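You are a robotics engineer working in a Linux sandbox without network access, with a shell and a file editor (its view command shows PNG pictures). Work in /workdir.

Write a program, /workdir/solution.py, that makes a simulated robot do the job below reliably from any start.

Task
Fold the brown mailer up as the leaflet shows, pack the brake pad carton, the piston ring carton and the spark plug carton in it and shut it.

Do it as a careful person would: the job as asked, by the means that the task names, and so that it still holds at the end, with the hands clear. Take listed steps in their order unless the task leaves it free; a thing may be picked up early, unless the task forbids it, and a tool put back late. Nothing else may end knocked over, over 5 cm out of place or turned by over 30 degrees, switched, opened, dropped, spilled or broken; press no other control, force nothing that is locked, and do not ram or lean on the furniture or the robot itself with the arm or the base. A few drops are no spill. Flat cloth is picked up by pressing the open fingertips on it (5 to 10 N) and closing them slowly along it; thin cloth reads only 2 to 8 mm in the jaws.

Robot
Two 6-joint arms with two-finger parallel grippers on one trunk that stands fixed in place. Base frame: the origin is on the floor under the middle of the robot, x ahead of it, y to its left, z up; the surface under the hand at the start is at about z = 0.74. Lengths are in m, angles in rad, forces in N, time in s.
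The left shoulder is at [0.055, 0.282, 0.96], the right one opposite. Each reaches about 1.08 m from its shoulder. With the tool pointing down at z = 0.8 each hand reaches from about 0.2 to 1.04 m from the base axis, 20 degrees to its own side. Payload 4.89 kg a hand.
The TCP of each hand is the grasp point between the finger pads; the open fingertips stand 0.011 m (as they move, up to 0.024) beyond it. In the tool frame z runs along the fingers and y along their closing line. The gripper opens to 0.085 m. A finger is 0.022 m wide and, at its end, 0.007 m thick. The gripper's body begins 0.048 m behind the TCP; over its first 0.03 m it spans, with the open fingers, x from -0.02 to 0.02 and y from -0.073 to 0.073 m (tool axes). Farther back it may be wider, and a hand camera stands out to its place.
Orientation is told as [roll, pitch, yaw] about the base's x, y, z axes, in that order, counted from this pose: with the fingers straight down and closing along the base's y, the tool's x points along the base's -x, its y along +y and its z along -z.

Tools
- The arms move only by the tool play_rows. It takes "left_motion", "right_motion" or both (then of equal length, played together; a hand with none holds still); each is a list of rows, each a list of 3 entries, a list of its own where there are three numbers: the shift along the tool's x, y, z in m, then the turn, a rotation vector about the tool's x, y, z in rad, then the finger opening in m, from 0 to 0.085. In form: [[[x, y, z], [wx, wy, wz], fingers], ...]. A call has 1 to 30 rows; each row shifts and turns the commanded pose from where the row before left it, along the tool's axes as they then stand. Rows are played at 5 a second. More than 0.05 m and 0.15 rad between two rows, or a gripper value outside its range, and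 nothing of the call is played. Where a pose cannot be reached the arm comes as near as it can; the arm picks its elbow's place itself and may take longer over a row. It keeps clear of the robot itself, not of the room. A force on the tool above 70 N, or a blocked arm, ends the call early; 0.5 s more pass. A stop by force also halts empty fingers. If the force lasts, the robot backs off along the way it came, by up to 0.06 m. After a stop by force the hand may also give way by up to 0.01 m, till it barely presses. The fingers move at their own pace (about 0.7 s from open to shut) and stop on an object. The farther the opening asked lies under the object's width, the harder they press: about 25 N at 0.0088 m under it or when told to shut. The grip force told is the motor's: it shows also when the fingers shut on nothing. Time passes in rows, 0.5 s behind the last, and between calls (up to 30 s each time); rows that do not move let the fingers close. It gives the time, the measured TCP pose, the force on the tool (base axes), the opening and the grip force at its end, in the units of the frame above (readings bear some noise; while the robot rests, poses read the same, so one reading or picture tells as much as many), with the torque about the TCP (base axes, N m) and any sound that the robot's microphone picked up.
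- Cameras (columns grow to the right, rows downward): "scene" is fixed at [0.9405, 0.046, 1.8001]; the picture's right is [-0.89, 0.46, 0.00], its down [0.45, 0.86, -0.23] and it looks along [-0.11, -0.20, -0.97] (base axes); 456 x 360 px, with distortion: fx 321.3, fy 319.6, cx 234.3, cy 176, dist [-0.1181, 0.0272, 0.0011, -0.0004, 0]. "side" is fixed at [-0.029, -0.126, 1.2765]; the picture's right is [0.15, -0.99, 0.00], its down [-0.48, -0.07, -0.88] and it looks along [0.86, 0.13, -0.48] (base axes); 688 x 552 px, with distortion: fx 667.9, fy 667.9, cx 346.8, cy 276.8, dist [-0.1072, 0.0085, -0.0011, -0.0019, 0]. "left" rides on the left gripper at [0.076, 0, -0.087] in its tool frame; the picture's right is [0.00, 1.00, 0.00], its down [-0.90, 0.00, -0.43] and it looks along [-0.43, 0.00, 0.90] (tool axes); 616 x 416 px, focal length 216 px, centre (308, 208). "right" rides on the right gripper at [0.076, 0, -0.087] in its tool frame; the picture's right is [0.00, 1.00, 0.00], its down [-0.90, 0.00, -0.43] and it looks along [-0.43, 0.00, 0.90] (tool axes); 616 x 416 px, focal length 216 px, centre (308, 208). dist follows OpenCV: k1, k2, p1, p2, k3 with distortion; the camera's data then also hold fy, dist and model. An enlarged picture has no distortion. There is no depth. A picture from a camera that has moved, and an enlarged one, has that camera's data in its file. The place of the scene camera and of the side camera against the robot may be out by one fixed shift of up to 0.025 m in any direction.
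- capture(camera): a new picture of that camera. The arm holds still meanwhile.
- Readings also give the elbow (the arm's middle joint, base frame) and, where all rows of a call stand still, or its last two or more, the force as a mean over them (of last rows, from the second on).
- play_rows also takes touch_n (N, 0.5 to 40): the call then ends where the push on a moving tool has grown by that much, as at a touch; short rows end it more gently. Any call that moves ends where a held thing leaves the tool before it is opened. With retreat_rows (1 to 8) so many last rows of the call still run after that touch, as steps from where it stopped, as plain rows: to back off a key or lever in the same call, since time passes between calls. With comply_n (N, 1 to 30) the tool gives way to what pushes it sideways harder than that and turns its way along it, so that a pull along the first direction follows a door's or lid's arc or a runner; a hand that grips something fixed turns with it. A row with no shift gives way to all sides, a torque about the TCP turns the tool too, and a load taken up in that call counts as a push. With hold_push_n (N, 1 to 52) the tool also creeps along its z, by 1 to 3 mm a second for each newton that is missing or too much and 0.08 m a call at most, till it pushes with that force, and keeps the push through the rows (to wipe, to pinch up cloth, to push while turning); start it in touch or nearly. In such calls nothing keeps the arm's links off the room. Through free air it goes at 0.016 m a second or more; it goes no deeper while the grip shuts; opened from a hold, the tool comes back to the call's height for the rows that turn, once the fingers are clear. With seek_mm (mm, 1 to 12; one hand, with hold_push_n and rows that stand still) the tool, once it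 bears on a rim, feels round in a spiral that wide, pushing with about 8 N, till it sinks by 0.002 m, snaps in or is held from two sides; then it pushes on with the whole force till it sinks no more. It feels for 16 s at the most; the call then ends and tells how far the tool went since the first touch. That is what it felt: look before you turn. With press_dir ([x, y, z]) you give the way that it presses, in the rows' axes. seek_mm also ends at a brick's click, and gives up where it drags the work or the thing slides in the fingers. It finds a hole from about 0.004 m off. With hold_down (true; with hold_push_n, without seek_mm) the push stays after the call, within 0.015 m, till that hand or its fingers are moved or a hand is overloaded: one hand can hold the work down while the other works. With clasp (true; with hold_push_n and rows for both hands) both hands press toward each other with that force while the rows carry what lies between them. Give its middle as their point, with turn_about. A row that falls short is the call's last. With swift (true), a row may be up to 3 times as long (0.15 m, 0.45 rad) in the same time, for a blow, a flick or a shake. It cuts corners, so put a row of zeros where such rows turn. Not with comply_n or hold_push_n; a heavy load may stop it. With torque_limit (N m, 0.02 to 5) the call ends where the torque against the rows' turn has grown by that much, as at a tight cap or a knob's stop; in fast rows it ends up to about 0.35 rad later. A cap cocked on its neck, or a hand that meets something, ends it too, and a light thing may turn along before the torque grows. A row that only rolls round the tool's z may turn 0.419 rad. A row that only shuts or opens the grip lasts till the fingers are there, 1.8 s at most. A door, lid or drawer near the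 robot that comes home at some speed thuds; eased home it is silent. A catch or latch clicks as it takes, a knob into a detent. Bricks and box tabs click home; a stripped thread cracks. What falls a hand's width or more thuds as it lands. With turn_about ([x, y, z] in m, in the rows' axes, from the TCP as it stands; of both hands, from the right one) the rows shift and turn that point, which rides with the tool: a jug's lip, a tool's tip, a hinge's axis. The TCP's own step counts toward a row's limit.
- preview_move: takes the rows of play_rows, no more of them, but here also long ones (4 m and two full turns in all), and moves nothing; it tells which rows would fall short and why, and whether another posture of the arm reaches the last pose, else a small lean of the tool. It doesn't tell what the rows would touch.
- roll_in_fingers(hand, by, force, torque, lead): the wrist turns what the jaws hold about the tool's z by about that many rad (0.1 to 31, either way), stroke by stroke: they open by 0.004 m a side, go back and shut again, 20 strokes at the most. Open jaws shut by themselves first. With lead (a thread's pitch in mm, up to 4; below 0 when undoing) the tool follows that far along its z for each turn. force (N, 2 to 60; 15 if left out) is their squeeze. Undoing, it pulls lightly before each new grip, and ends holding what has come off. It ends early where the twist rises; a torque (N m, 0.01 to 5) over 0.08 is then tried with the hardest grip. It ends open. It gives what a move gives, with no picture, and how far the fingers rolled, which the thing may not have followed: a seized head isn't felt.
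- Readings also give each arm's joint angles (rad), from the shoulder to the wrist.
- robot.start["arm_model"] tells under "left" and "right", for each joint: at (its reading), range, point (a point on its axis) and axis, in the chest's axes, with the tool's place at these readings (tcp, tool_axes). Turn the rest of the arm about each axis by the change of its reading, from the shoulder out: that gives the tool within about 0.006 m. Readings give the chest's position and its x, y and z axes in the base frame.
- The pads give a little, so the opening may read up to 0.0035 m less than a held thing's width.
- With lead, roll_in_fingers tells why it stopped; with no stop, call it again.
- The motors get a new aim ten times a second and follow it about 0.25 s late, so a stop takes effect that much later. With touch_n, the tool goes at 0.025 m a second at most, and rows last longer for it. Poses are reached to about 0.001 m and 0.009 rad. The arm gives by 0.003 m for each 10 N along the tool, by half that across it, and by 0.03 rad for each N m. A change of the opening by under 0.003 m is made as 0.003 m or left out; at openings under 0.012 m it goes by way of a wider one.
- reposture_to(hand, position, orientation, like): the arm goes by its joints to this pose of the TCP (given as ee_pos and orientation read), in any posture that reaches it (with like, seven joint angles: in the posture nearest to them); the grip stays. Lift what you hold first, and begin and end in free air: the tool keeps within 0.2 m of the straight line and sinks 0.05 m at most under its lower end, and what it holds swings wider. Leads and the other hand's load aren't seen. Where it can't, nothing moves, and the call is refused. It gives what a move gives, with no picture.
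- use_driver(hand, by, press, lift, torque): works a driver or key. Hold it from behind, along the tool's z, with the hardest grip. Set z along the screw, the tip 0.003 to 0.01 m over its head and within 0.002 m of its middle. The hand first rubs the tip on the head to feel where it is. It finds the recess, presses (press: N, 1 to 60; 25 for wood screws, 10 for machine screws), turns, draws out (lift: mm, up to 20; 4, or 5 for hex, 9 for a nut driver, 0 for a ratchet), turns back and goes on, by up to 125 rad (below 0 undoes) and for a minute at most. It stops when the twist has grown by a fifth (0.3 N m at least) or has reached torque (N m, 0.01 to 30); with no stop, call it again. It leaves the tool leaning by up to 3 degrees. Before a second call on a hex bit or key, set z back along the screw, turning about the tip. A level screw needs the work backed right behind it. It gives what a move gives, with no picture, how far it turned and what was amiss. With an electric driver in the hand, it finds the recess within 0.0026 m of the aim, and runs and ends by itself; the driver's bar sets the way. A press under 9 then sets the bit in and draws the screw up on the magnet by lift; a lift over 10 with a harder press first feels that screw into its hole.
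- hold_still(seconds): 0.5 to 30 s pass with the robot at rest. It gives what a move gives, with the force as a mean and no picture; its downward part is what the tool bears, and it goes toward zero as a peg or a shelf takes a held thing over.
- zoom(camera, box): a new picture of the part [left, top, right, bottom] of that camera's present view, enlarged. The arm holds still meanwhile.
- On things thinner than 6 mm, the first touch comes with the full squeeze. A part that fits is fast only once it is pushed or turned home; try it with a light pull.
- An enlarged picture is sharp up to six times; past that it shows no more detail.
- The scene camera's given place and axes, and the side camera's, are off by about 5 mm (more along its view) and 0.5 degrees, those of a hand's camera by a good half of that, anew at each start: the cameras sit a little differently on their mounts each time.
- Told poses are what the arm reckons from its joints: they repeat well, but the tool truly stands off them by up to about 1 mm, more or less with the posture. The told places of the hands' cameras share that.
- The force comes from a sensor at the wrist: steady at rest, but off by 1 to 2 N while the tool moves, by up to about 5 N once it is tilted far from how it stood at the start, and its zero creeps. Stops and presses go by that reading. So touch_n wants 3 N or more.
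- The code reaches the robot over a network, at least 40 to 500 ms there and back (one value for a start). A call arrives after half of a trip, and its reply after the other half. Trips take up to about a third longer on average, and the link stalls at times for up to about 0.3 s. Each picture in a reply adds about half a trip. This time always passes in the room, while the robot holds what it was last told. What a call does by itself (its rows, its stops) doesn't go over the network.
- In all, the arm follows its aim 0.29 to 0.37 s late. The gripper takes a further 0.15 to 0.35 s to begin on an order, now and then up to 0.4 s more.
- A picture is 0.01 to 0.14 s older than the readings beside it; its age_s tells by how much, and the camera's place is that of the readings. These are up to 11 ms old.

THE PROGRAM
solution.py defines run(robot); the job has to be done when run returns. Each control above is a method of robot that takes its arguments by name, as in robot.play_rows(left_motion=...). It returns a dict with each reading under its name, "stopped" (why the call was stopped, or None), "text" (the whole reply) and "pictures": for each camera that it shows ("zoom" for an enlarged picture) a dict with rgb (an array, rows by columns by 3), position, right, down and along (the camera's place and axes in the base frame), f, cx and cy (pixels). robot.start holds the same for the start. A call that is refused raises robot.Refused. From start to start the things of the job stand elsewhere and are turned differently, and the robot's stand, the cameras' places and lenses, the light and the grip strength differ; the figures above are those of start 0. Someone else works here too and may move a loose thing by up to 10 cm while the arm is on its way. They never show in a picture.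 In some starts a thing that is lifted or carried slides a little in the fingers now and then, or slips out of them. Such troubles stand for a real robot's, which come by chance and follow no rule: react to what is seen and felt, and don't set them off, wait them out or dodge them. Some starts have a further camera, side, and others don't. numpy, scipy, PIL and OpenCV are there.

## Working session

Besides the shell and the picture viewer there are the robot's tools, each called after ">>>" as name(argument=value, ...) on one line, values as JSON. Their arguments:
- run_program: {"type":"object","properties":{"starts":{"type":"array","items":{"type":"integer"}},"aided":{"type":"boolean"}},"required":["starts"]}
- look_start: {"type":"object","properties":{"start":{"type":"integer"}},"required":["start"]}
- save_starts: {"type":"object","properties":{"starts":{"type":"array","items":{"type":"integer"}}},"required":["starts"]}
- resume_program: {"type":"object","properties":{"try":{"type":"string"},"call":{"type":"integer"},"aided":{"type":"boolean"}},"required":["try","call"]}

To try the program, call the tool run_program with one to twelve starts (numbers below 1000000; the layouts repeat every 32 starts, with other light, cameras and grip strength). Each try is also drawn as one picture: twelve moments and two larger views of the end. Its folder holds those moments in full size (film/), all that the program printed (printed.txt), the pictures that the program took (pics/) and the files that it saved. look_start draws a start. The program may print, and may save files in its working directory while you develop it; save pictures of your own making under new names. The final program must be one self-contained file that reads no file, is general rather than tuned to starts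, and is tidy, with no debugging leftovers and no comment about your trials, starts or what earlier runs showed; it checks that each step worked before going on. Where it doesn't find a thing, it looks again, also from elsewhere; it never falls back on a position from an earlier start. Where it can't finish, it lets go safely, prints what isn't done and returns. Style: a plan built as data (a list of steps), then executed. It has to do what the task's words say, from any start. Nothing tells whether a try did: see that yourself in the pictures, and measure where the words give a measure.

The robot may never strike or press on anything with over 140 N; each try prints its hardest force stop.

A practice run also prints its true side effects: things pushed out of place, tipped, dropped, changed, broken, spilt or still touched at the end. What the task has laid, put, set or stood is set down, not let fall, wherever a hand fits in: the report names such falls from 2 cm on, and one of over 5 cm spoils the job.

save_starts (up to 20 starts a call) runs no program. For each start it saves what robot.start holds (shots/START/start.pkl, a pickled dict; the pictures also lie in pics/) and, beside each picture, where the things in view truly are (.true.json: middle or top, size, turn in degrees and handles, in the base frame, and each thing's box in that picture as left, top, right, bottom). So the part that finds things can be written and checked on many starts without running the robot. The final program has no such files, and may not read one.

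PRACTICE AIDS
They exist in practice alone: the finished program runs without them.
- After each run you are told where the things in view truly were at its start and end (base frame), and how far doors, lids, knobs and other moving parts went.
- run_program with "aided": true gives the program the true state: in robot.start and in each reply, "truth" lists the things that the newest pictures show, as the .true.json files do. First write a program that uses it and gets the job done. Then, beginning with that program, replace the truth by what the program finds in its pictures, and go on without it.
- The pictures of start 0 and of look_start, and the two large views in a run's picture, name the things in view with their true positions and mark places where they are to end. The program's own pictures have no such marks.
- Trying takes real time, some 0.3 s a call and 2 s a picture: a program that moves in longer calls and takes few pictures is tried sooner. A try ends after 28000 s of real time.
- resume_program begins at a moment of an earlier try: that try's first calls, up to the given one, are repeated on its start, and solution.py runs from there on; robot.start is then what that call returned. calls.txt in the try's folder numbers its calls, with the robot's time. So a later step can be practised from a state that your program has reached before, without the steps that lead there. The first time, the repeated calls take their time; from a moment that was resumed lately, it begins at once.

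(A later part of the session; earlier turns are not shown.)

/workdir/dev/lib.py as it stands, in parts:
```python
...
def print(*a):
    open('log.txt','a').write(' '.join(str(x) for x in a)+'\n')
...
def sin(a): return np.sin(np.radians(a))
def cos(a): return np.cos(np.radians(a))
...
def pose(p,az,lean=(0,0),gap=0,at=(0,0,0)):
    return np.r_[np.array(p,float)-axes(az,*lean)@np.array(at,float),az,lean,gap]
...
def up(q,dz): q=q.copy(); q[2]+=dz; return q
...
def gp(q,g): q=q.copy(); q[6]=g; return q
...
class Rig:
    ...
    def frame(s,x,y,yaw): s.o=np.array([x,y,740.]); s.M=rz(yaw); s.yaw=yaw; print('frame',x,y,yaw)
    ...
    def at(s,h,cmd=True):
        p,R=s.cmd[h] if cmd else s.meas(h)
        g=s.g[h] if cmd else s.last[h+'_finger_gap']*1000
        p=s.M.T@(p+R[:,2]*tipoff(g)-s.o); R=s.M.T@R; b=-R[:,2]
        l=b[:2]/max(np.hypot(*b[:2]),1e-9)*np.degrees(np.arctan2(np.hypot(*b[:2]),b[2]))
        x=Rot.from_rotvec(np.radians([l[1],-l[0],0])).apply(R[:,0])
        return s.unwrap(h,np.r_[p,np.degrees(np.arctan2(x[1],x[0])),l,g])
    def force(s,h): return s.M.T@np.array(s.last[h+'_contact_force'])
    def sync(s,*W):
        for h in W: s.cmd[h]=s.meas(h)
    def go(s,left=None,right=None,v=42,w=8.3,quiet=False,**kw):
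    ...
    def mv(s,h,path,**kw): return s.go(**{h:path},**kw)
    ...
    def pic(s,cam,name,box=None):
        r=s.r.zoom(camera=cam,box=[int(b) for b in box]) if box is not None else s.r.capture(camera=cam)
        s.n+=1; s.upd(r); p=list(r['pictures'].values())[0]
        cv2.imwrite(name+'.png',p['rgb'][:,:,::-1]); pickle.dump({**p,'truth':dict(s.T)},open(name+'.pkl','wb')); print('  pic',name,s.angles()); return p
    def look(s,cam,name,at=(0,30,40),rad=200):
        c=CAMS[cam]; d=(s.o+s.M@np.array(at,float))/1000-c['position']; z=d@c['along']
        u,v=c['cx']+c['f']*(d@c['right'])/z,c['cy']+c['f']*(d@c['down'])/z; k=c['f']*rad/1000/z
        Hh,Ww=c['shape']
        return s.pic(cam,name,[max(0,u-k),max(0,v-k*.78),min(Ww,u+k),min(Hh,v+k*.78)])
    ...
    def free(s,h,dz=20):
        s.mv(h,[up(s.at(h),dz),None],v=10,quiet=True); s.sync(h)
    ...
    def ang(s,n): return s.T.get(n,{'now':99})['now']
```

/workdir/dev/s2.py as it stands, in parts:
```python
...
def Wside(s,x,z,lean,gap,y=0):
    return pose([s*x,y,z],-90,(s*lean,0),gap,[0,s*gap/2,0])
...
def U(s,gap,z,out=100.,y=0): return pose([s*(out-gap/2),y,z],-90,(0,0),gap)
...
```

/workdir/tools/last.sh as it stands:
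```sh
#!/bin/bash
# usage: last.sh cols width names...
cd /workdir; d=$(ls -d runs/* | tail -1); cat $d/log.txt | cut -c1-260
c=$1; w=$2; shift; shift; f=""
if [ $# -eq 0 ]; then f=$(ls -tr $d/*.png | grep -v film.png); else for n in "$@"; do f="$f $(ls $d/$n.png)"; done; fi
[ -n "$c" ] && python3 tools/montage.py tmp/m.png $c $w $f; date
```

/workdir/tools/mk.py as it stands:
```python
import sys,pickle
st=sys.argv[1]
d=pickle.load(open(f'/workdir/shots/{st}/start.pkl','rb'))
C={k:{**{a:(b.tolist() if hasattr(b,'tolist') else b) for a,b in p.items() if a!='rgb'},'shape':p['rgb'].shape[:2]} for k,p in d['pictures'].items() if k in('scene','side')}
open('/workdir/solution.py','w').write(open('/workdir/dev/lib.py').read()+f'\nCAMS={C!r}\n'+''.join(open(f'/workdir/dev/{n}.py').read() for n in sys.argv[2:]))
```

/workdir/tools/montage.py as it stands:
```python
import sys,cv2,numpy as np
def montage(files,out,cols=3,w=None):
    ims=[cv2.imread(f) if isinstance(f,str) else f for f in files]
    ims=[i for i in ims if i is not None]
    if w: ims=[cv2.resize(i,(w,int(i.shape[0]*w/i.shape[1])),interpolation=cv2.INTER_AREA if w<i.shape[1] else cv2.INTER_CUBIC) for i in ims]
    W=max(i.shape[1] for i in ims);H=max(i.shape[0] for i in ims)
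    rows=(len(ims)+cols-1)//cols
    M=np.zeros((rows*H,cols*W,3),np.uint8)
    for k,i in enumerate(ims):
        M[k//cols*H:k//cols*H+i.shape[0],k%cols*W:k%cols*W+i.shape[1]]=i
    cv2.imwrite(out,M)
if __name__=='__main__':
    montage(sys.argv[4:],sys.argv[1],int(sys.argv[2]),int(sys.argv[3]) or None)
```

```bash
cd /workdir && tools/last.sh 3 400
```

```text
frame 586.0 -200.0 -46.0
#1 t72 R 55,-67,14.9 F 1,-2,1 g50 | F=60 B=59 RFE=86 RBE=87 @(0,0,1) 0
#2 t73 R 55,-63,14.5 F 2,-3,1 g3 | F=72
   >> ['stopped in row 3 (left hand): the held thing left the tool; the commanded pose is now the measured one']
frame 586.0 -200.0 -46.0
#5 t81 L -135,95,10.0 F -1,0,2 g0 | LW=9 @(0,0,2) 0
#6 t84 L -57,54,30.9 F -0,0,1 g0 | LBE=159 @(1,1,2) 0
#7 t87 L -135,-93,15.8 F -0,0,1 g0 | 
#8 t91 L -57,-50,29.7 F -1,3,2 g0 | LFE=172 LBE=83 @(-1,-1,2) 0
#9 t93 L -100,-28,91.8 F 0,0,1 g0 | LFE=91 @(1,1,2) 0
#10 t96 L -240,-0,10.2 F -1,0,3 g0 R 58,-63,20.8 F 1,-1,2 g3 | RO=7 @(1,0,15) 0 tilt8
#11 t98 L -194,-0,10.5 F -1,1,3 g0 | 
#12 t101 L -184,-0,45.5 F -1,1,0 g0 R 56,-63,15.3 F 1,-2,2 g3 | LO=28 LT=7 LI=6 RO=1 @(1,1,3) 0 tilt1
#13 t104 L -103,-0,97.5 F -1,1,2 g0 R 56,-60,15.3 F 1,-0,0 g3 | F=85 LBE=86 LO=84 @(1,1,2) 0
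#14 t107 L -191,-0,29.9 F -0,1,3 g0 R 55,-63,15.3 F 1,-2,2 g3 | F=72 LBE=83 LO=42 LT=1 LI=1 @(0,0,2) 0
#15 t109 R 55,-63,14.6 F 1,-2,1 g40 | F=70 @(-1,1,1) 0
#16 t111 R 55,-88,84.4 F 1,-1,1 g40 | 
frame 586.0 -199.0 -46.0
#17 t112 R 98,0,62.1 F -0,0,0 g85 | @(0,0,1) 0
#18 t120 R 94,1,39.9 F 2,0,7 g34 ERR0,1,4 | F=92 B=89 RFE=90 RBE=91
#19 t122 R 94,1,39.5 F 0,-1,12 g34 | @(0,0,2) 0
#20 t126 L -110,-1,97.2 F -2,1,2 g0 | LBE=89 LO=82 LT=4 LI=3
#21 t129 L -81,-0,44.1 F -2,-1,5 g55 | LO=90 LT=68 LI=19 @(0,0,1) 0
#22 t132 L -81,-0,33.7 F -0,1,3 g40 | LT=73 LI=52 @(1,1,1) 0
#23 t134 L -80,-0,13.7 F 1,0,2 g40 | LO=88 LT=85 LI=59 @(1,-1,1) 0
#24 t136 L -92,0,15.5 F 1,-0,-1 g16 | LO=89 LT=72 LI=101 RO=4 @(-1,-0,8) 0 tilt4
#25 t138 L -97,-0,14.4 F -3,-1,-2 g10 ERR-2,-0,-2 | RFE=88 RBE=88 LT=70 LI=110 @(-4,1,7) 0 tilt3
#26 t140 L -95,-1,3.2 F -3,0,2 g9 | RO=1 @(-1,1,2) 0
#27 t142 L -95,0,9.0 F 1,0,-1 g25 | LT=66 LI=104 @(-1,1,4) 0 tilt1
  pic a 
#29 t144 L -95,0,15.7 F 1,0,-1 g25 | RFE=89 RBE=90 RO=4 @(-1,1,7) 0 tilt3
#30 t146 L -96,0,14.2 F 2,1,1 g10 | LT=69 LI=111 @(-2,1,7) 0 tilt3
#32 t153 L -98,0,16.7 F -1,0,1 g9 R 240,-0,10.9 F -2,-3,3 g0 | RO=1 @(-4,1,27) 0 tilt8
#33 t155 R 194,0,10.3 F -1,-3,3 g0 | @(-4,1,27) 0 tilt7
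#34 t157 L -94,-0,16.2 F -0,-0,1 g9 R 184,0,45.9 F -1,-2,2 g0 | LT=71 LI=109 RO=21 RT=8 RI=7 @(-0,1,16) 0 tilt1
#35 t160 R 110,0,97.6 F -1,-3,3 g0 | RO=80 RT=6 RI=5 @(-1,1,15) 0 tilt1
#36 t163 R 80,0,44.1 F -0,-1,4 g55 | RO=90 RT=90 RI=9 @(-1,1,12) 0 tilt1
#37 t165 R 83,0,34.8 F 0,-1,4 g39 ERR2,0,2 | LT=70 RT=100 RI=29 @(-1,-0,9) 0 tilt2
#38 t168 R 80,-0,13.8 F -1,-0,1 g41 | RI=44 @(-1,1,13) 0 tilt1
#39 t170 R 92,0,16.7 F -3,-0,1 g17 | RT=74 RI=97 @(1,1,14) 0
#40 t172 R 95,0,16.0 F -1,-1,1 g9 | RT=70 RI=110 @(0,0,14) 0
#41 t174 R 94,0,5.1 F -5,-1,7 g9 ERR-1,0,3 | LI=111 @(-2,1,6) 0 tilt2
#42 t176 R 96,1,9.8 F 2,-1,3 g25 | RT=77 RI=102 @(-1,-0,10) 0 tilt2
  pic b 
#44 t179 L -95,0,16.2 F 1,-0,0 g30 | F=90 LT=65 LI=95 @(-7,-0,7) 0 tilt3
#45 t180 L -95,-0,95.7 F 1,-0,0 g30 R 95,0,89.1 F -1,-1,0 g25 | F=83 LT=63 @(-7,-13,80) 1 tilt47
   >> ['stopped in row 3 (right hand): the force on the tool passed its limit at 78 N (the readings are from after the stop); the commanded pose is ']
#46 t182 L -100,2,110.1 F 36,-0,-2 g10 R 90,2,101.5 F -35,-1,8 g9 | LT=68 LI=112 @(-5,-10,94) 0 tilt46
  pic fail @(-11,-10,94) 0 tilt46
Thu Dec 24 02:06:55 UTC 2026
```

View /workdir/tmp/m.png

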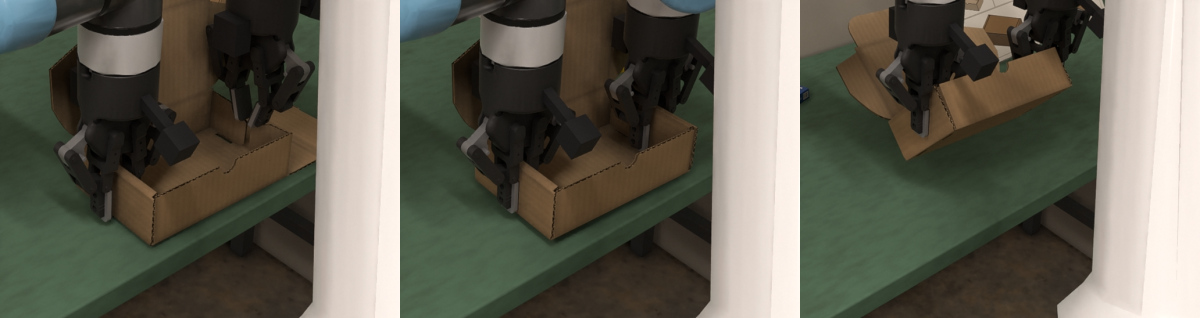

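```bash
cd /workdir && cat > dev/e10.py <<'E'
def run(robot):
    g=Rig(robot); g.frame(586,-199,-46); g.g['left']=39; s=-1; h='left'
    g.mv(h,[U(s,32,33),None,None,U(s,40,30),U(s,40,22),None],v=10)
    g.mv(h,[U(s,30,17),U(s,22,14),U(s,15,13),None],v=10)
    g.mv(h,[gp(U(s,10,13),0),None])
    for z in(9,5,1,-3,-6):
        r=g.mv(h,[gp(U(s,10,z),0),None],v=2)
    print(r['text'])
    g.mv(h,[gp(U(s,10,4),0),None],v=5)
    g.mv(h,[gp(U(s,10,6),30),None,None])
    g.free('right',50)
    g.go(right=[pose([60,0,90],180,(20,0),85)])
    g.pic('right','a'); g.pic('right','b',[208,30,408,165])
E
python3 tools/mk.py 4 s2 e10
```

```text
(no output)
```

```bash
cd /workdir && sed -i "s/pose(\[60,0,90\],180,(20,0),85)/pose([0,0,90],0,(30,0),85)/; s/\[208,30,408,165\]/[238,140,378,235]/" dev/e10.py && python3 tools/mk.py 4 s2 e10
```

```text
(no output)
```

>>> resume_program(try="030_start4", call=46, aided=true)

```text
start 4: the program ran to its end; ended at 157 s after 14 calls; force stops 0; side effects: mailer left side is still touched; mailer left inner is still touched; picture: runs/031_start4/film.png
truly, at the start (base frame, m): brown mailer middle [0.633, -0.188, 0.741], turned -47.0 degrees; brake pad carton middle [0.471, 0.099, 0.751], turned 166.0 degrees; brown mailer inside top [0.636, -0.185, 0.743], turned -47.0 degrees; piston ring carton middle [0.753, 0.129, 0.749], turned 156.0 degrees; spark plug carton middle [0.861, -0.26, 0.752], turned -55.0 degrees; brown mailer left back ear middle [0.611, -0.043, 0.741], turned to 0.0 degrees (shut 90.0, open 0.0); brown mailer left inner wall middle [0.507, -0.054, 0.741], turned to 0.0 degrees (shut 90.0, open 0.0); brown mailer left lid wing middle [0.684, 0.007, 0.741], turned to 0.0 degrees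 (shut 90.0, open 0.0); brown mailer front wall middle [0.571, -0.247, 0.741], turned to 0.0 degrees (shut 90.0, open 0.0); brown mailer left wall top middle [0.527, -0.076, 0.741], turned to 0.0 degrees (shut 90.0, open 0.0); brown mailer left outer wall middle [0.547, -0.097, 0.741], turned to -0.0 degrees (shut 90.0, open 0.0); brown mailer right front ear middle [0.655, -0.334, 0.741], turned to -0.0 degrees (shut 90.0, open 0.0); brown mailer left front ear middle [0.489, -0.158, 0.741], turned to -0.0 degrees (shut 90.0, open 0.0); brown mailer right outer wall middle [0.719, -0.279, 0.741], turned to -0.0 degrees (shut 90.0, open 0.0); brown mailer right wall top middle [0.74, -0.301, 0.741], turned to 0.0 degrees (shut 90.0, open 0.0); brown mailer lid middle [0.756, -0.072, 0.741], turned to -0.0 degrees (shut 90.0, open 0.0)
truly, at the end (base frame, m): brown mailer middle [0.579, -0.191, 0.741], turned -47.0 degrees; brake pad carton middle [0.471, 0.099, 0.751], turned 166.0 degrees; brown mailer inside top [0.582, -0.188, 0.743], turned -47.0 degrees; piston ring carton middle [0.753, 0.129, 0.749], turned 156.0 degrees; spark plug carton middle [0.861, -0.26, 0.752], turned -55.0 degrees; brown mailer left inner wall middle [0.523, -0.131, 0.775], turned to 93.9 degrees (shut 90.0, open 0.0); brown mailer left outer wall middle [0.511, -0.119, 0.768], turned to 88.5 degrees (shut 90.0, open 0.0); brown mailer left wall top middle [0.513, -0.121, 0.796], turned to 61.2 degrees (shut 90.0, open 0.0); brown mailer left front ear middle [0.487, -0.147, 0.77], turned to 89.2 degrees (shut 90.0, open 0.0); brown mailer left back ear middle [0.541, -0.096, 0.77], turned to 89.2 degrees (shut 90.0, open 0.0); brown mailer lid middle [0.635, -0.138, 0.85], turned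 to -1.0 degrees (shut 90.0, open 0.0); brown mailer front wall middle [0.533, -0.234, 0.767], turned to 81.0 degrees (shut 90.0, open 0.0); brown mailer back wall middle [0.625, -0.147, 0.768], turned to 80.9 degrees (shut 90.0, open 0.0); brown mailer right front ear middle [0.619, -0.287, 0.77], turned to 86.2 degrees (shut 90.0, open 0.0); brown mailer right back ear middle [0.673, -0.235, 0.77], turned to 86.6 degrees (shut 90.0, open 0.0); brown mailer left lid wing middle [0.56, -0.062, 0.853], turned to 8.9 degrees (shut 90.0, open 0.0)
truly, parts that move: brown mailer left back ear turns from 90 (shut) to 0 (open) degrees: 0 at the start, -0.9 to 159.1 on the way, 89.2 at the end; brown mailer left inner wall turns from 90 (shut) to 0 (open) degrees: 0 at the start, 0 to 110.6 on the way, 93.9 at the end; brown mailer left lid wing turns from 90 (shut) to 0 (open) degrees: 0 at the start, 0 to 9 on the way, 8.9 at the end; brown mailer front wall turns from 90 (shut) to 0 (open) degrees: 0 at the start, 0 to 92.3 on the way, 81 at the end; brown mailer left wall top turns from 90 (shut) to 0 (open) degrees: 0 at the start, -0.1 to 79.2 on the way, 61.2 at the end; brown mailer left outer wall turns from 90 (shut) to 0 (open) degrees: -0 at the start, -0 to 90.3 on the way, 88.5 at the end; brown mailer right front ear turns from 90 (shut) to 0 (open) degrees: -0 at the start, -0 to 90.5 on the way, 86.2 at the end; brown mailer left front ear turns from 90 (shut) to 0 (open) degrees: -0 at the start, -0.1 to 172 on the way, 89.2 at the end
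```

```bash
cd /workdir && tools/last.sh 2 600 | grep -v -E "^(left|right)_|^chest"
```

```text
frame 586 -199 -46
#1 t134 L -80,-0,22.3 F -1,1,4 g40 | LFE=90 RFE=90 LBE=89 RBE=91 LO=88 LT=79 LI=60 LW=9 @(1,1,1) 0
#2 t136 L -91,-0,12.3 F 4,0,1 g16 | LO=89 LT=74 LI=97 @(0,0,2) 0
#3 t138 L -95,0,12.4 F -1,1,1 g9 | RFE=88 RBE=89 LT=70 LI=111 @(-1,1,2) 0
#4 t140 L -95,0,11.8 F -5,1,10 g9 ERR-0,0,3 | @(-1,1,1) 0
#5 t141 L -95,0,11.8 F -5,0,16 g9 ERR-0,0,7 | 
#6 t144 L -95,0,9.4 F -7,-0,21 g9 ERR-0,0,8 | 
#7 t145 L -95,0,9.4 F -9,-0,29 g9 ERR-0,0,12 | 
#8 t147 L -95,0,9.4 F -11,-0,36 g9 ERR-0,0,15 | 
time: 146.7
left joints allow a turn about the tool's z of: [4.363, -1.571]
#9 t148 L -95,0,9.4 F -4,-0,14 g9 ERR-0,0,5 | 
#10 t151 L -95,0,4.9 F 1,-0,1 g30 | LT=67 LI=101
#12 t156 R 1,-0,90.4 F -1,-2,2 g85 | F=81 B=81 RFE=86 RBE=87 LT=61 LI=94 @(-11,1,2) -1
  pic a @(-11,1,1) -1
  pic b 
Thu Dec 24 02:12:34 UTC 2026
```

View /workdir/tmp/m.png

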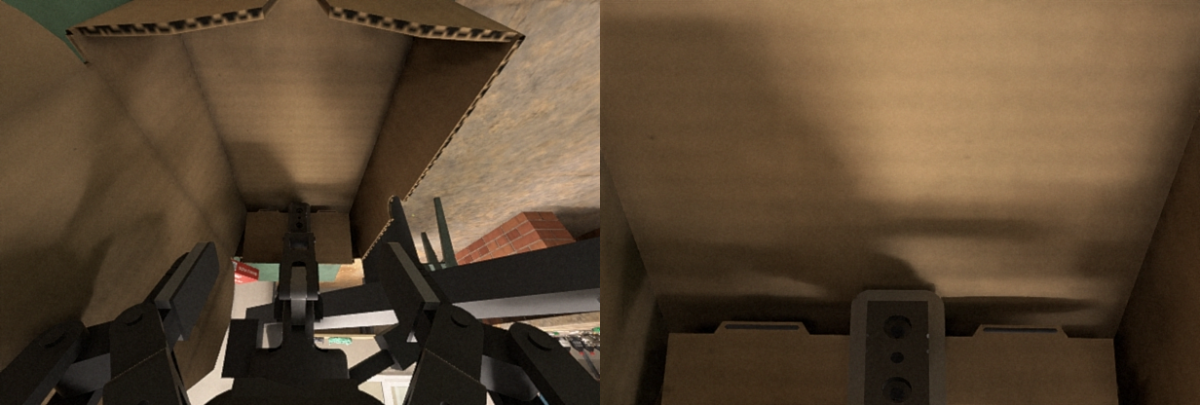

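```bash
cd /workdir
cat > dev/e10.py <<'E'
def RL(s,ph,r,lean,gap): return Wside(s,98.3-r*sin(ph)+3*cos(ph),54.5+r*cos(ph)+3*sin(ph),lean,gap)
def run(robot):
    g=Rig(robot); g.frame(586,-199,-46); s=-1; h='left'
    def d(): print('     ',[g.ang(n) for n in('left outer wall','left wall top','left inner wall')],g.last['left_finger_gap'],g.last['left_finger_force'])
    g.mv(h,[RL(s,*k) for k in[(-8,40,50,55),(10,38,46,55),(35,36,42,55),(60,38,38,55)]]+[None],v=10)
    g.mv(h,[RL(s,*k) for k in[(80,44,34,58),(95,48,28,60),(110,51,22,58)]]+[None],v=10)
    g.mv(h,[RL(s,*k) for k in[(125,50,12,48)]]+[None],v=10)
    g.mv(h,[U(s,40,22),None],v=10)
    g.mv(h,[U(s,30,17),U(s,22,14),U(s,15,13),None],v=10); d()
    for k in(12,11,10,0,12):
        g.mv(h,[gp(U(s,max(k,10),13),k),None,None,None]); d()
    g.mv(h,[U(s,30,13,110),None,None]); d()
    if g.ang('left wall top')+g.ang('left inner wall')>175:
        P=lambda z,gap=0:pose([s*91,0,z],-90,(0,0),gap)
        g.mv(h,[P(70,30),P(70),None,P(60)])
        for z in(55,51,47,43): g.mv(h,[P(z),None],v=3); d()
        g.mv(h,[P(70),None]); d()
E
python3 tools/mk.py 4 s2 e10
```

```text
(no output)
```

>>> resume_program(try="030_start4", call=44, aided=true)

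```text
start 4: the program ran to its end; ended at 152 s after 13 calls; force stops 0; side effects: mailer right front ear is still touched; mailer right back ear is still touched; mailer left inner is still touched; mailer lid is still touched; picture: runs/032_start4/film.png
truly, at the start (base frame, m): brown mailer middle [0.633, -0.188, 0.741], turned -47.0 degrees; brake pad carton middle [0.471, 0.099, 0.751], turned 166.0 degrees; brown mailer inside top [0.636, -0.185, 0.743], turned -47.0 degrees; piston ring carton middle [0.753, 0.129, 0.749], turned 156.0 degrees; spark plug carton middle [0.861, -0.26, 0.752], turned -55.0 degrees; brown mailer left back ear middle [0.611, -0.043, 0.741], turned to 0.0 degrees (shut 90.0, open 0.0); brown mailer left inner wall middle [0.507, -0.054, 0.741], turned to 0.0 degrees (shut 90.0, open 0.0); brown mailer left lid wing middle [0.684, 0.007, 0.741], turned to 0.0 degrees (shut 90.0, open 0.0); brown mailer front wall middle [0.571, -0.247, 0.741], turned to 0.0 degrees (shut 90.0, open 0.0); brown mailer left wall top middle [0.527, -0.076, 0.741], turned to 0.0 degrees (shut 90.0, open 0.0); brown mailer left outer wall middle [0.547, -0.097, 0.741], turned to -0.0 degrees (shut 90.0, open 0.0); brown mailer right front ear middle [0.655, -0.334, 0.741], turned to -0.0 degrees (shut 90.0, open 0.0); brown mailer left front ear middle [0.489, -0.158, 0.741], turned to -0.0 degrees (shut 90.0, open 0.0); brown mailer right outer wall middle [0.719, -0.279, 0.741], turned to -0.0 degrees (shut 90.0, open 0.0); brown mailer right wall top middle [0.74, -0.301, 0.741], turned to 0.0 degrees (shut 90.0, open 0.0); brown mailer lid middle [0.756, -0.072, 0.741], turned to -0.0 degrees (shut 90.0, open 0.0)
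truly, at the end (base frame, m): brown mailer middle [0.586, -0.199, 0.741], turned -46.0 degrees; brake pad carton middle [0.471, 0.099, 0.751], turned 166.0 degrees; brown mailer inside top [0.589, -0.196, 0.743], turned -46.0 degrees; piston ring carton middle [0.753, 0.129, 0.749], turned 156.0 degrees; spark plug carton middle [0.861, -0.26, 0.752], turned -55.0 degrees; brown mailer left outer wall middle [0.518, -0.127, 0.768], turned to 88.9 degrees (shut 90.0, open 0.0); brown mailer left inner wall middle [0.526, -0.136, 0.772], turned to 100.6 degrees (shut 90.0, open 0.0); brown mailer left wall top middle [0.52, -0.129, 0.796], turned to 65.8 degrees (shut 90.0, open 0.0); brown mailer left front ear middle [0.497, -0.153, 0.766], turned to 89.5 degrees (shut 90.0, open 0.0); brown mailer left back ear middle [0.544, -0.107, 0.767], turned to 89.5 degrees (shut 90.0, open 0.0); brown mailer right back ear middle [0.676, -0.244, 0.767], turned to 89.8 degrees (shut 90.0, open 0.0); brown mailer right front ear middle [0.629, -0.29, 0.766], turned to 88.8 degrees (shut 90.0, open 0.0); brown mailer right outer wall middle [0.673, -0.289, 0.742], turned to 0.7 degrees (shut 90.0, open 0.0); brown mailer right lid wing middle [0.707, -0.23, 0.853], turned to -0.5 degrees (shut 90.0, open 0.0); brown mailer right wall top middle [0.694, -0.31, 0.742], turned to 0.4 degrees (shut 90.0, open 0.0); brown mailer left lid wing middle [0.558, -0.079, 0.854], turned to 8.9 degrees (shut 90.0, open 0.0)
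truly, parts that move: brown mailer left back ear turns from 90 (shut) to 0 (open) degrees: 0 at the start, -0.9 to 159.1 on the way, 89.5 at the end; brown mailer left inner wall turns from 90 (shut) to 0 (open) degrees: 0 at the start, 0 to 110.9 on the way, 100.6 at the end; brown mailer left lid wing turns from 90 (shut) to 0 (open) degrees: 0 at the start, 0 to 9 on the way, 8.9 at the end; brown mailer front wall turns from 90 (shut) to 0 (open) degrees: 0 at the start, 0 to 92.3 on the way, 92.3 at the end; brown mailer left wall top turns from 90 (shut) to 0 (open) degrees: 0 at the start, -0.1 to 74.2 on the way, 65.8 at the end; brown mailer left outer wall turns from 90 (shut) to 0 (open) degrees: -0 at the start, -0 to 90.5 on the way, 88.9 at the end; brown mailer right front ear turns from 90 (shut) to 0 (open) degrees: -0 at the start, -0 to 90.6 on the way, 88.8 at the end; brown mailer left front ear turns from 90 (shut) to 0 (open) degrees: -0 at the start, -0.1 to 172 on the way, 89.5 at the end
```

```bash
cd /workdir && tools/last.sh
```

```text
frame 586 -199 -46
#1 t129 L -89,0,60.8 F -3,1,4 g55 | LFE=90 RFE=90 LBE=90 RBE=91 LO=90 LT=43 LI=13 LW=9 @(0,0,1) 0
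#2 t131 L -76,-0,30.6 F -1,0,4 g59 | LT=69 LI=44
#3 t133 L -79,-0,24.9 F 2,0,2 g49 | LT=72 LI=57 @(1,1,1) 0
#4 t134 L -79,-0,22.8 F 0,1,2 g40 | LI=66
   >> ['stopped in row 4 (left hand): the held thing left the tool; the commanded pose is now the measured one']
#6 t138 L -90,-0,15.9 F 6,-0,5 g16 ERR2,-0,3 | LT=74 LI=98 @(1,0,1) 0
      [89.1, 73.9, 97.5] 0.016 3.2
#7 t140 L -92,-0,15.8 F 7,0,5 g14 ERR2,-0,3 | LT=71 LI=103 @(1,1,1) 0
      [89.4, 71.1, 102.7] 0.0137 5.0
#8 t142 L -93,-0,15.7 F 5,-0,5 g11 ERR2,-0,3 | LI=107
      [89.7, 69.7, 107.4] 0.0112 2.9
   >> ['stopped in row 4 (left hand): the held thing left the tool; the commanded pose is now the measured one']
#10 t146 L -94,-0,13.3 F 3,0,2 g10 | LT=69 LI=111
      [90.0, 69.1, 110.9] 0.0104 2.2
#11 t148 L -94,-0,13.4 F 4,0,1 g9 | RFE=89 RBE=90 @(0,0,2) 0
      [90.0, 69.3, 110.8] 0.0092 33.9
#12 t150 L -94,-0,13.2 F 1,0,1 g12 | LI=109 @(0,0,1) 0
      [89.8, 68.5, 109.1] 0.0123 0.7
#13 t152 L -95,-0,13.8 F 1,-0,2 g30 | LO=89 LT=66 LI=101
      [88.9, 65.8, 100.6] 0.0305 0.5
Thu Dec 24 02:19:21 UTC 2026
```

```bash
cd /workdir && cat > dev/e10.py <<'E'
def RL(s,ph,r,lean,gap): return Wside(s,98.3-r*sin(ph)+3*cos(ph),54.5+r*cos(ph)+3*sin(ph),lean,gap)
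def run(robot):
    g=Rig(robot); g.frame(586,-199,-46); s=-1; h='left'; g.g['right']=32
    def d(): print('     ',[g.fresh.get(n,{}).get('now') for n in('front wall','back wall','lid','left outer wall','left wall top','left inner wall')],g.last['left_finger_gap'])
    g.mv(h,[RL(s,*k) for k in[(-8,40,50,55),(10,38,46,55),(35,36,42,55),(60,36,38,52)]]+[None],v=10); d()
    for k in[(75,34,35,46),(85,30,32,40),(95,26,30,34),(105,24,30,30),(120,24,30,30)]:
        g.mv(h,[RL(s,*k),None],v=10); d()
    g.pic('left','a'); d(); g.pic('left','b',[208,120,408,255]); g.look('side','c',(-95,-55,50),40); d()
    q=g.at('right')
    for dz in(0,2,4):
        g.go(right=[up(q,dz),None,None]); d()
E
python3 tools/mk.py 4 s2 e10
```

```text
(no output)
```

>>> resume_program(try="030_start4", call=44, aided=true)

```text
start 4: the program ran to its end; ended at 145 s after 12 calls; force stops 0; side effects: mailer right front ear is still touched; mailer right back ear is still touched; mailer left inner is still touched; mailer lid is still touched; mailer right dust is still touched; picture: runs/033_start4/film.png
truly, at the start (base frame, m): brown mailer middle [0.633, -0.188, 0.741], turned -47.0 degrees; brake pad carton middle [0.471, 0.099, 0.751], turned 166.0 degrees; brown mailer inside top [0.636, -0.185, 0.743], turned -47.0 degrees; piston ring carton middle [0.753, 0.129, 0.749], turned 156.0 degrees; spark plug carton middle [0.861, -0.26, 0.752], turned -55.0 degrees; brown mailer left back ear middle [0.611, -0.043, 0.741], turned to 0.0 degrees (shut 90.0, open 0.0); brown mailer left inner wall middle [0.507, -0.054, 0.741], turned to 0.0 degrees (shut 90.0, open 0.0); brown mailer left lid wing middle [0.684, 0.007, 0.741], turned to 0.0 degrees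 (shut 90.0, open 0.0); brown mailer front wall middle [0.571, -0.247, 0.741], turned to 0.0 degrees (shut 90.0, open 0.0); brown mailer left wall top middle [0.527, -0.076, 0.741], turned to 0.0 degrees (shut 90.0, open 0.0); brown mailer left outer wall middle [0.547, -0.097, 0.741], turned to -0.0 degrees (shut 90.0, open 0.0); brown mailer right front ear middle [0.655, -0.334, 0.741], turned to -0.0 degrees (shut 90.0, open 0.0); brown mailer left front ear middle [0.489, -0.158, 0.741], turned to -0.0 degrees (shut 90.0, open 0.0); brown mailer right outer wall middle [0.719, -0.279, 0.741], turned to -0.0 degrees (shut 90.0, open 0.0); brown mailer right wall top middle [0.74, -0.301, 0.741], turned to 0.0 degrees (shut 90.0, open 0.0); brown mailer lid middle [0.756, -0.072, 0.741], turned to -0.0 degrees (shut 90.0, open 0.0)
truly, at the end (base frame, m): brown mailer middle [0.587, -0.199, 0.741], turned -46.0 degrees; brake pad carton middle [0.471, 0.099, 0.751], turned 166.0 degrees; brown mailer inside top [0.589, -0.197, 0.743], turned -46.0 degrees; piston ring carton middle [0.753, 0.129, 0.749], turned 156.0 degrees; spark plug carton middle [0.861, -0.26, 0.752], turned -55.0 degrees; brown mailer left wall top middle [0.516, -0.126, 0.795], turned to 77.5 degrees (shut 90.0, open 0.0); brown mailer left inner wall middle [0.537, -0.147, 0.795], turned to 22.7 degrees (shut 90.0, open 0.0); brown mailer left outer wall middle [0.516, -0.126, 0.768], turned to 83.1 degrees (shut 90.0, open 0.0); brown mailer right back ear middle [0.676, -0.244, 0.767], turned to 92.0 degrees (shut 90.0, open 0.0); brown mailer right front ear middle [0.629, -0.29, 0.766], turned to 91.2 degrees (shut 90.0, open 0.0); brown mailer left front ear middle [0.498, -0.153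, 0.766], turned to 90.3 degrees (shut 90.0, open 0.0); brown mailer left back ear middle [0.545, -0.107, 0.767], turned to 88.9 degrees (shut 90.0, open 0.0); brown mailer right outer wall middle [0.673, -0.29, 0.742], turned to 0.8 degrees (shut 90.0, open 0.0); brown mailer left lid wing middle [0.558, -0.08, 0.854], turned to 8.9 degrees (shut 90.0, open 0.0); brown mailer right lid wing middle [0.708, -0.231, 0.853], turned to -0.5 degrees (shut 90.0, open 0.0); brown mailer right wall top middle [0.694, -0.311, 0.742], turned to 0.4 degrees (shut 90.0, open 0.0)
truly, parts that move: brown mailer left back ear turns from 90 (shut) to 0 (open) degrees: 0 at the start, 0 to 90 on the way, 88.9 at the end; brown mailer left inner wall turns from 90 (shut) to 0 (open) degrees: 0 at the start, 0 to 22.7 on the way, 22.7 at the end; brown mailer left lid wing turns from 90 (shut) to 0 (open) degrees: 0 at the start, 0 to 9 on the way, 8.9 at the end; brown mailer front wall turns from 90 (shut) to 0 (open) degrees: 0 at the start, 0 to 0 on the way, 0 at the end; brown mailer left wall top turns from 90 (shut) to 0 (open) degrees: 0 at the start, 0 to 82.9 on the way, 77.5 at the end; brown mailer left outer wall turns from 90 (shut) to 0 (open) degrees: -0 at the start, -0 to 90.5 on the way, 83.1 at the end; brown mailer right front ear turns from 90 (shut) to 0 (open) degrees: -0 at the start, -0 to 91.2 on the way, 91.2 at the end; brown mailer left front ear turns from 90 (shut) to 0 (open) degrees: -0 at the start, -0 to 90.3 on the way, 90.3 at the end
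```

```bash
cd /workdir && tools/last.sh 3 420
```

```text
frame 586 -199 -46
#1 t129 L -90,1,60.1 F -3,1,4 g52 | LFE=90 RFE=90 LBE=90 RBE=91 LO=90 LT=44 LI=13 LW=9 @(0,0,1) 0
      [None, None, None, 90.5, 43.5, 13.2] 0.0524
#2 t131 L -84,0,54.9 F -1,1,5 g47 | LT=59
      [None, None, None, 90.4, 58.6, 12.5] 0.0468
#3 t133 L -85,-0,50.3 F -0,0,5 g40 | LO=85 LT=77 LI=11
      [None, None, None, 84.9, 76.9, 11.4] 0.04
#4 t135 L -87,0,48.2 F -1,1,4 g36 | LO=83 LT=83 LI=14
      [None, None, None, 83.1, 82.9, 14.0] 0.0356
#5 t137 L -88,-0,47.9 F -3,1,8 g34 ERR-0,-0,4 | LT=80 LI=19
      [None, None, None, 83.3, 79.6, 19.3] 0.0339
#6 t138 L -88,-0,47.9 F -2,1,20 g34 ERR1,-0,10 | 
      [None, None, None, 83.3, 79.5, 19.3] 0.0336
  pic a 
      [None, None, None, 83.2, 79.5, 19.4] 0.0336
  pic b @(1,1,1) 0
  pic c 
      [None, None, None, 83.2, 79.3, 19.8] 0.0336
#10 t142 R 94,1,39.0 F 2,-1,11 g34 | LI=21
      [None, None, None, 83.1, 78.7, 20.8] 0.0336
#11 t143 R 94,1,39.3 F 1,0,7 g34 | LT=78
      [None, None, None, 83.1, 78.1, 21.7] 0.0333
#12 t145 R 93,1,39.9 F 2,0,4 g33 ERR-1,-0,-3 | LI=23
      [None, None, None, 83.1, 77.5, 22.6] 0.0333
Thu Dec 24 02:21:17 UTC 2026
```

View /workdir/tmp/m.png

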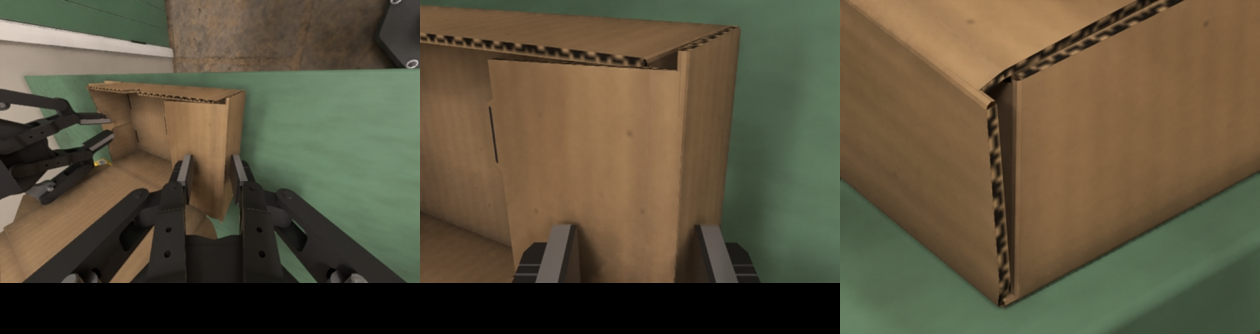

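```bash
cd /workdir
cat > dev/e10.py <<'E'
def run(robot):
    g=Rig(robot); g.frame(586,-199,-46)
    def d(): print('     ',[g.fresh.get(n,{}).get('now') for n in('front wall','back wall','lid')],g.last['right_finger_gap'],g.force('right'),g.at('right',False)[:3])
    P=lambda x,z,gap:pose([x,0,z],0,(0,0),gap)
    for k in[(99,55,85),(98,50,70),(97,47,58),(96,45,48),(95,43.5,42),(95,42,38),(94,40.5,34),(94,39,30),(94,36,30),(94,39,30),(94,41,30),(94,42.5,30),(94,44,30),(94,45.5,30),(94,47,30),(94,48.5,30),(94,45.5,30),(94,44,30),(94,42.5,30)]:
        g.go(right=[P(*k),None,None],quiet=True); print(k); d()
        if k==(94,39,30) or k==(94,44,30): g.pic('right',f'a{k[1]}',[158,150,458,350])
E
python3 tools/mk.py 4 s2 e10
```

```text
(no output)
```

>>> resume_program(try="030_start4", call=41, aided=true)

```text
start 4: the program ran to its end; ended at 153 s after 23 calls; force stops 0; side effects: mailer right front ear is still touched; mailer right back ear is still touched; picture: runs/034_start4/film.png
truly, at the start (base frame, m): brown mailer middle [0.633, -0.188, 0.741], turned -47.0 degrees; brake pad carton middle [0.471, 0.099, 0.751], turned 166.0 degrees; brown mailer inside top [0.636, -0.185, 0.743], turned -47.0 degrees; piston ring carton middle [0.753, 0.129, 0.749], turned 156.0 degrees; spark plug carton middle [0.861, -0.26, 0.752], turned -55.0 degrees; brown mailer left back ear middle [0.611, -0.043, 0.741], turned to 0.0 degrees (shut 90.0, open 0.0); brown mailer left inner wall middle [0.507, -0.054, 0.741], turned to 0.0 degrees (shut 90.0, open 0.0); brown mailer left lid wing middle [0.684, 0.007, 0.741], turned to 0.0 degrees (shut 90.0, open 0.0); brown mailer front wall middle [0.571, -0.247, 0.741], turned to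 0.0 degrees (shut 90.0, open 0.0); brown mailer left wall top middle [0.527, -0.076, 0.741], turned to 0.0 degrees (shut 90.0, open 0.0); brown mailer left outer wall middle [0.547, -0.097, 0.741], turned to -0.0 degrees (shut 90.0, open 0.0); brown mailer right front ear middle [0.655, -0.334, 0.741], turned to -0.0 degrees (shut 90.0, open 0.0); brown mailer left front ear middle [0.489, -0.158, 0.741], turned to -0.0 degrees (shut 90.0, open 0.0); brown mailer right outer wall middle [0.719, -0.279, 0.741], turned to -0.0 degrees (shut 90.0, open 0.0); brown mailer right wall top middle [0.74, -0.301, 0.741], turned to 0.0 degrees (shut 90.0, open 0.0); brown mailer lid middle [0.756, -0.072, 0.741], turned to -0.0 degrees (shut 90.0, open 0.0)
truly, at the end (base frame, m): brown mailer middle [0.586, -0.2, 0.741], turned -46.0 degrees; brake pad carton middle [0.471, 0.099, 0.751], turned 166.0 degrees; brown mailer inside top [0.589, -0.197, 0.743], turned -46.0 degrees; piston ring carton middle [0.753, 0.129, 0.749], turned 156.0 degrees; spark plug carton middle [0.861, -0.26, 0.752], turned -55.0 degrees; brown mailer left inner wall middle [0.474, -0.082, 0.798], turned to 1.3 degrees (shut 90.0, open 0.0); brown mailer right back ear middle [0.677, -0.244, 0.769], turned to 90.7 degrees (shut 90.0, open 0.0); brown mailer right front ear middle [0.626, -0.293, 0.769], turned to 90.0 degrees (shut 90.0, open 0.0); brown mailer left wall top middle [0.489, -0.098, 0.778], turned to 1.3 degrees (shut 90.0, open 0.0); brown mailer right outer wall middle [0.673, -0.29, 0.742], turned to 0.8 degrees (shut 90.0, open 0.0); brown mailer right lid wing middle [0.71, -0.228, 0.853], turned to -0.7 degrees (shut 90.0, open 0.0); brown mailer right wall top middle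 [0.693, -0.311, 0.742], turned to 0.4 degrees (shut 90.0, open 0.0); brown mailer left outer wall middle [0.504, -0.114, 0.759], turned to 40.6 degrees (shut 90.0, open 0.0); brown mailer right inner wall middle [0.714, -0.333, 0.743], turned to 0.1 degrees (shut 90.0, open 0.0); brown mailer back wall middle [0.63, -0.157, 0.768], turned to 85.4 degrees (shut 90.0, open 0.0); brown mailer left back ear middle [0.544, -0.104, 0.769], turned to 83.1 degrees (shut 90.0, open 0.0)
truly, parts that move: brown mailer left back ear turns from 90 (shut) to 0 (open) degrees: 0 at the start, -0.9 to 159.1 on the way, 83.1 at the end; brown mailer left inner wall turns from 90 (shut) to 0 (open) degrees: 0 at the start, 0 to 6.2 on the way, 1.3 at the end; brown mailer left lid wing turns from 90 (shut) to 0 (open) degrees: 0 at the start, 0 to 9 on the way, 9 at the end; brown mailer front wall turns from 90 (shut) to 0 (open) degrees: 0 at the start, 0 to 92.3 on the way, 86.7 at the end; brown mailer left wall top turns from 90 (shut) to 0 (open) degrees: 0 at the start, -0.1 to 7.2 on the way, 1.3 at the end; brown mailer left outer wall turns from 90 (shut) to 0 (open) degrees: -0 at the start, -0 to 84.1 on the way, 40.6 at the end; brown mailer right front ear turns from 90 (shut) to 0 (open) degrees: -0 at the start, -0 to 91.9 on the way, 90 at the end; brown mailer left front ear turns from 90 (shut) to 0 (open) degrees: -0 at the start, -0.1 to 172 on the way, 90.3 at the end
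```

```bash
cd /workdir && tools/last.sh 2 450 | paste - - | cut -c1-150
```

```text
frame 586 -199 -46	(99, 55, 85)
      [None, None, None] 0.086 [ 1.1 -0.3  5.6] [99.9  0.6 57.3]	(98, 50, 70)
      [None, None, None] 0.0717 [2.  0.  6.1] [99.   0.9 53.3]	(97, 47, 58)
      [None, None, None] 0.0577 [1.2 0.2 6.9] [98.2  0.5 49.5]	(96, 45, 48)
      [None, None, None] 0.0496 [1.8 0.4 6.4] [97.1  0.8 47.5]	(95, 43.5, 42)
      [None, 86.3, None] 0.0428 [ 0.3 -0.1  5.3] [95.8  0.6 46.1]	(95, 42, 38)
      [None, 87.7, None] 0.0381 [ 0.6 -0.3  6.5] [96.1  0.9 45. ]	(94, 40.5, 34)
      [91.4, 88.7, None] 0.0347 [1.9 0.2 7.6] [95.4  0.5 44.1]	(94, 39, 30)
      [91.7, 88.9, None] 0.0297 [ 1.4 -0.1  7.2] [95.4  1.2 42.7]	  pic a39 F=92 B=89 RFE=92 RBE=92 LO=41 @(0,0,1) 0
(94, 36, 30)	      [92.3, 89.5, None] 0.03 [ 1.3 -0.8 12.6] [95.3  1.3 42. ]
(94, 39, 30)	      [92.2, 89.6, None] 0.0297 [1.9 0.4 6.6] [94.9  0.9 42.3]
  pic a39 	(94, 41, 30)
      [90.7, 88.4, None] 0.0291 [ 0.8 -0.3  5.3] [94.7  0.8 43.4]	(94, 42.5, 30)
      [89.5, 87.7, None] 0.0288 [ 0.5 -0.8  4.5] [94.8  0.2 44.4]	(94, 44, 30)
      [None, 86.3, None] 0.0283 [ 0.9 -0.8  4.3] [94.9  0.2 45.4]	  pic a44 B=86 LBE=83
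(94, 45.5, 30)	      [86.7, None, None] 0.0283 [ 0.4 -2.   2.5] [94.7 -0.1 46.5]
(94, 47, 30)	      [None, 82.2, None] 0.0272 [ 1.2 -0.9  3.3] [94.8  1.  48. ]
(94, 48.5, 30)	      [None, None, None] 0.0272 [ 0.9 -0.4  0.4] [94.5  0.  48.6]
(94, 45.5, 30)	      [None, 81.2, None] 0.0269 [ 0.5 -0.8  4.9] [94.6  0.5 47.8]
(94, 44, 30)	      [None, 83.4, None] 0.0272 [0.4 0.  5.2] [94.8  0.9 46.3]
  pic a44 B=83 @(1,-1,1) 0	(94, 42.5, 30)
      [None, 85.3, None] 0.028 [0.  0.  4.7] [95.1  1.1 44.6]	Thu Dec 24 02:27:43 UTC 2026
```

View /workdir/tmp/m.png

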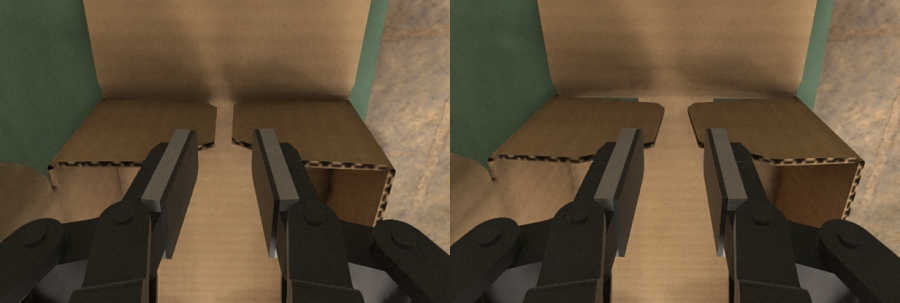

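```bash
cd /workdir
cat > dev/e10.py <<'E'
def RL(s,ph,r,lean,gap): return Wside(s,98.3-r*sin(ph)+3*cos(ph),54.5+r*cos(ph)+3*sin(ph),lean,gap)
def run(robot):
    g=Rig(robot); g.frame(586,-199,-46); s=-1; h='left'; g.g['right']=32
    def d(): print('     ',[g.fresh.get(n,{}).get('now') for n in('front wall','back wall','left outer wall','left wall top','left inner wall')],g.last['left_finger_gap'],g.last['left_finger_force'])
    g.mv(h,[RL(s,*k) for k in[(-8,40,50,55),(10,38,46,55),(35,38,42,55),(55,40,38,55)]]+[None],v=10)
    g.sync('right'); g.go(right=[up(g.at('right'),1.3),None]); d()
    g.mv(h,[RL(s,*k) for k in[(80,43,34,56),(95,45,28,54),(110,46,22,50)]]+[None],v=10); d()
    g.mv(h,[RL(s,*k) for k in[(125,46,12,42)]]+[None],v=10)
    g.mv(h,[U(s,38,22),None],v=10)
    g.mv(h,[U(s,30,18),U(s,22,16),U(s,15,15),None],v=10); d()
    for k in(12,0):
        g.mv(h,[gp(U(s,max(k,10),15),k),None,None,None]); d()
    g.mv(h,[U(s,30,15,110),None,None]); d()
    if g.ang('left wall top')+g.ang('left inner wall')>175:
        P=lambda z,gap=0:pose([s*91,0,z],-90,(0,0),gap)
        g.mv(h,[P(70,30),P(70),None,P(60)])
        for z in(55,51,47): g.mv(h,[P(z),None],v=3); d()
        g.mv(h,[P(70),None]); d()
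E
python3 tools/mk.py 4 s2 e10
```

```text
(no output)
```

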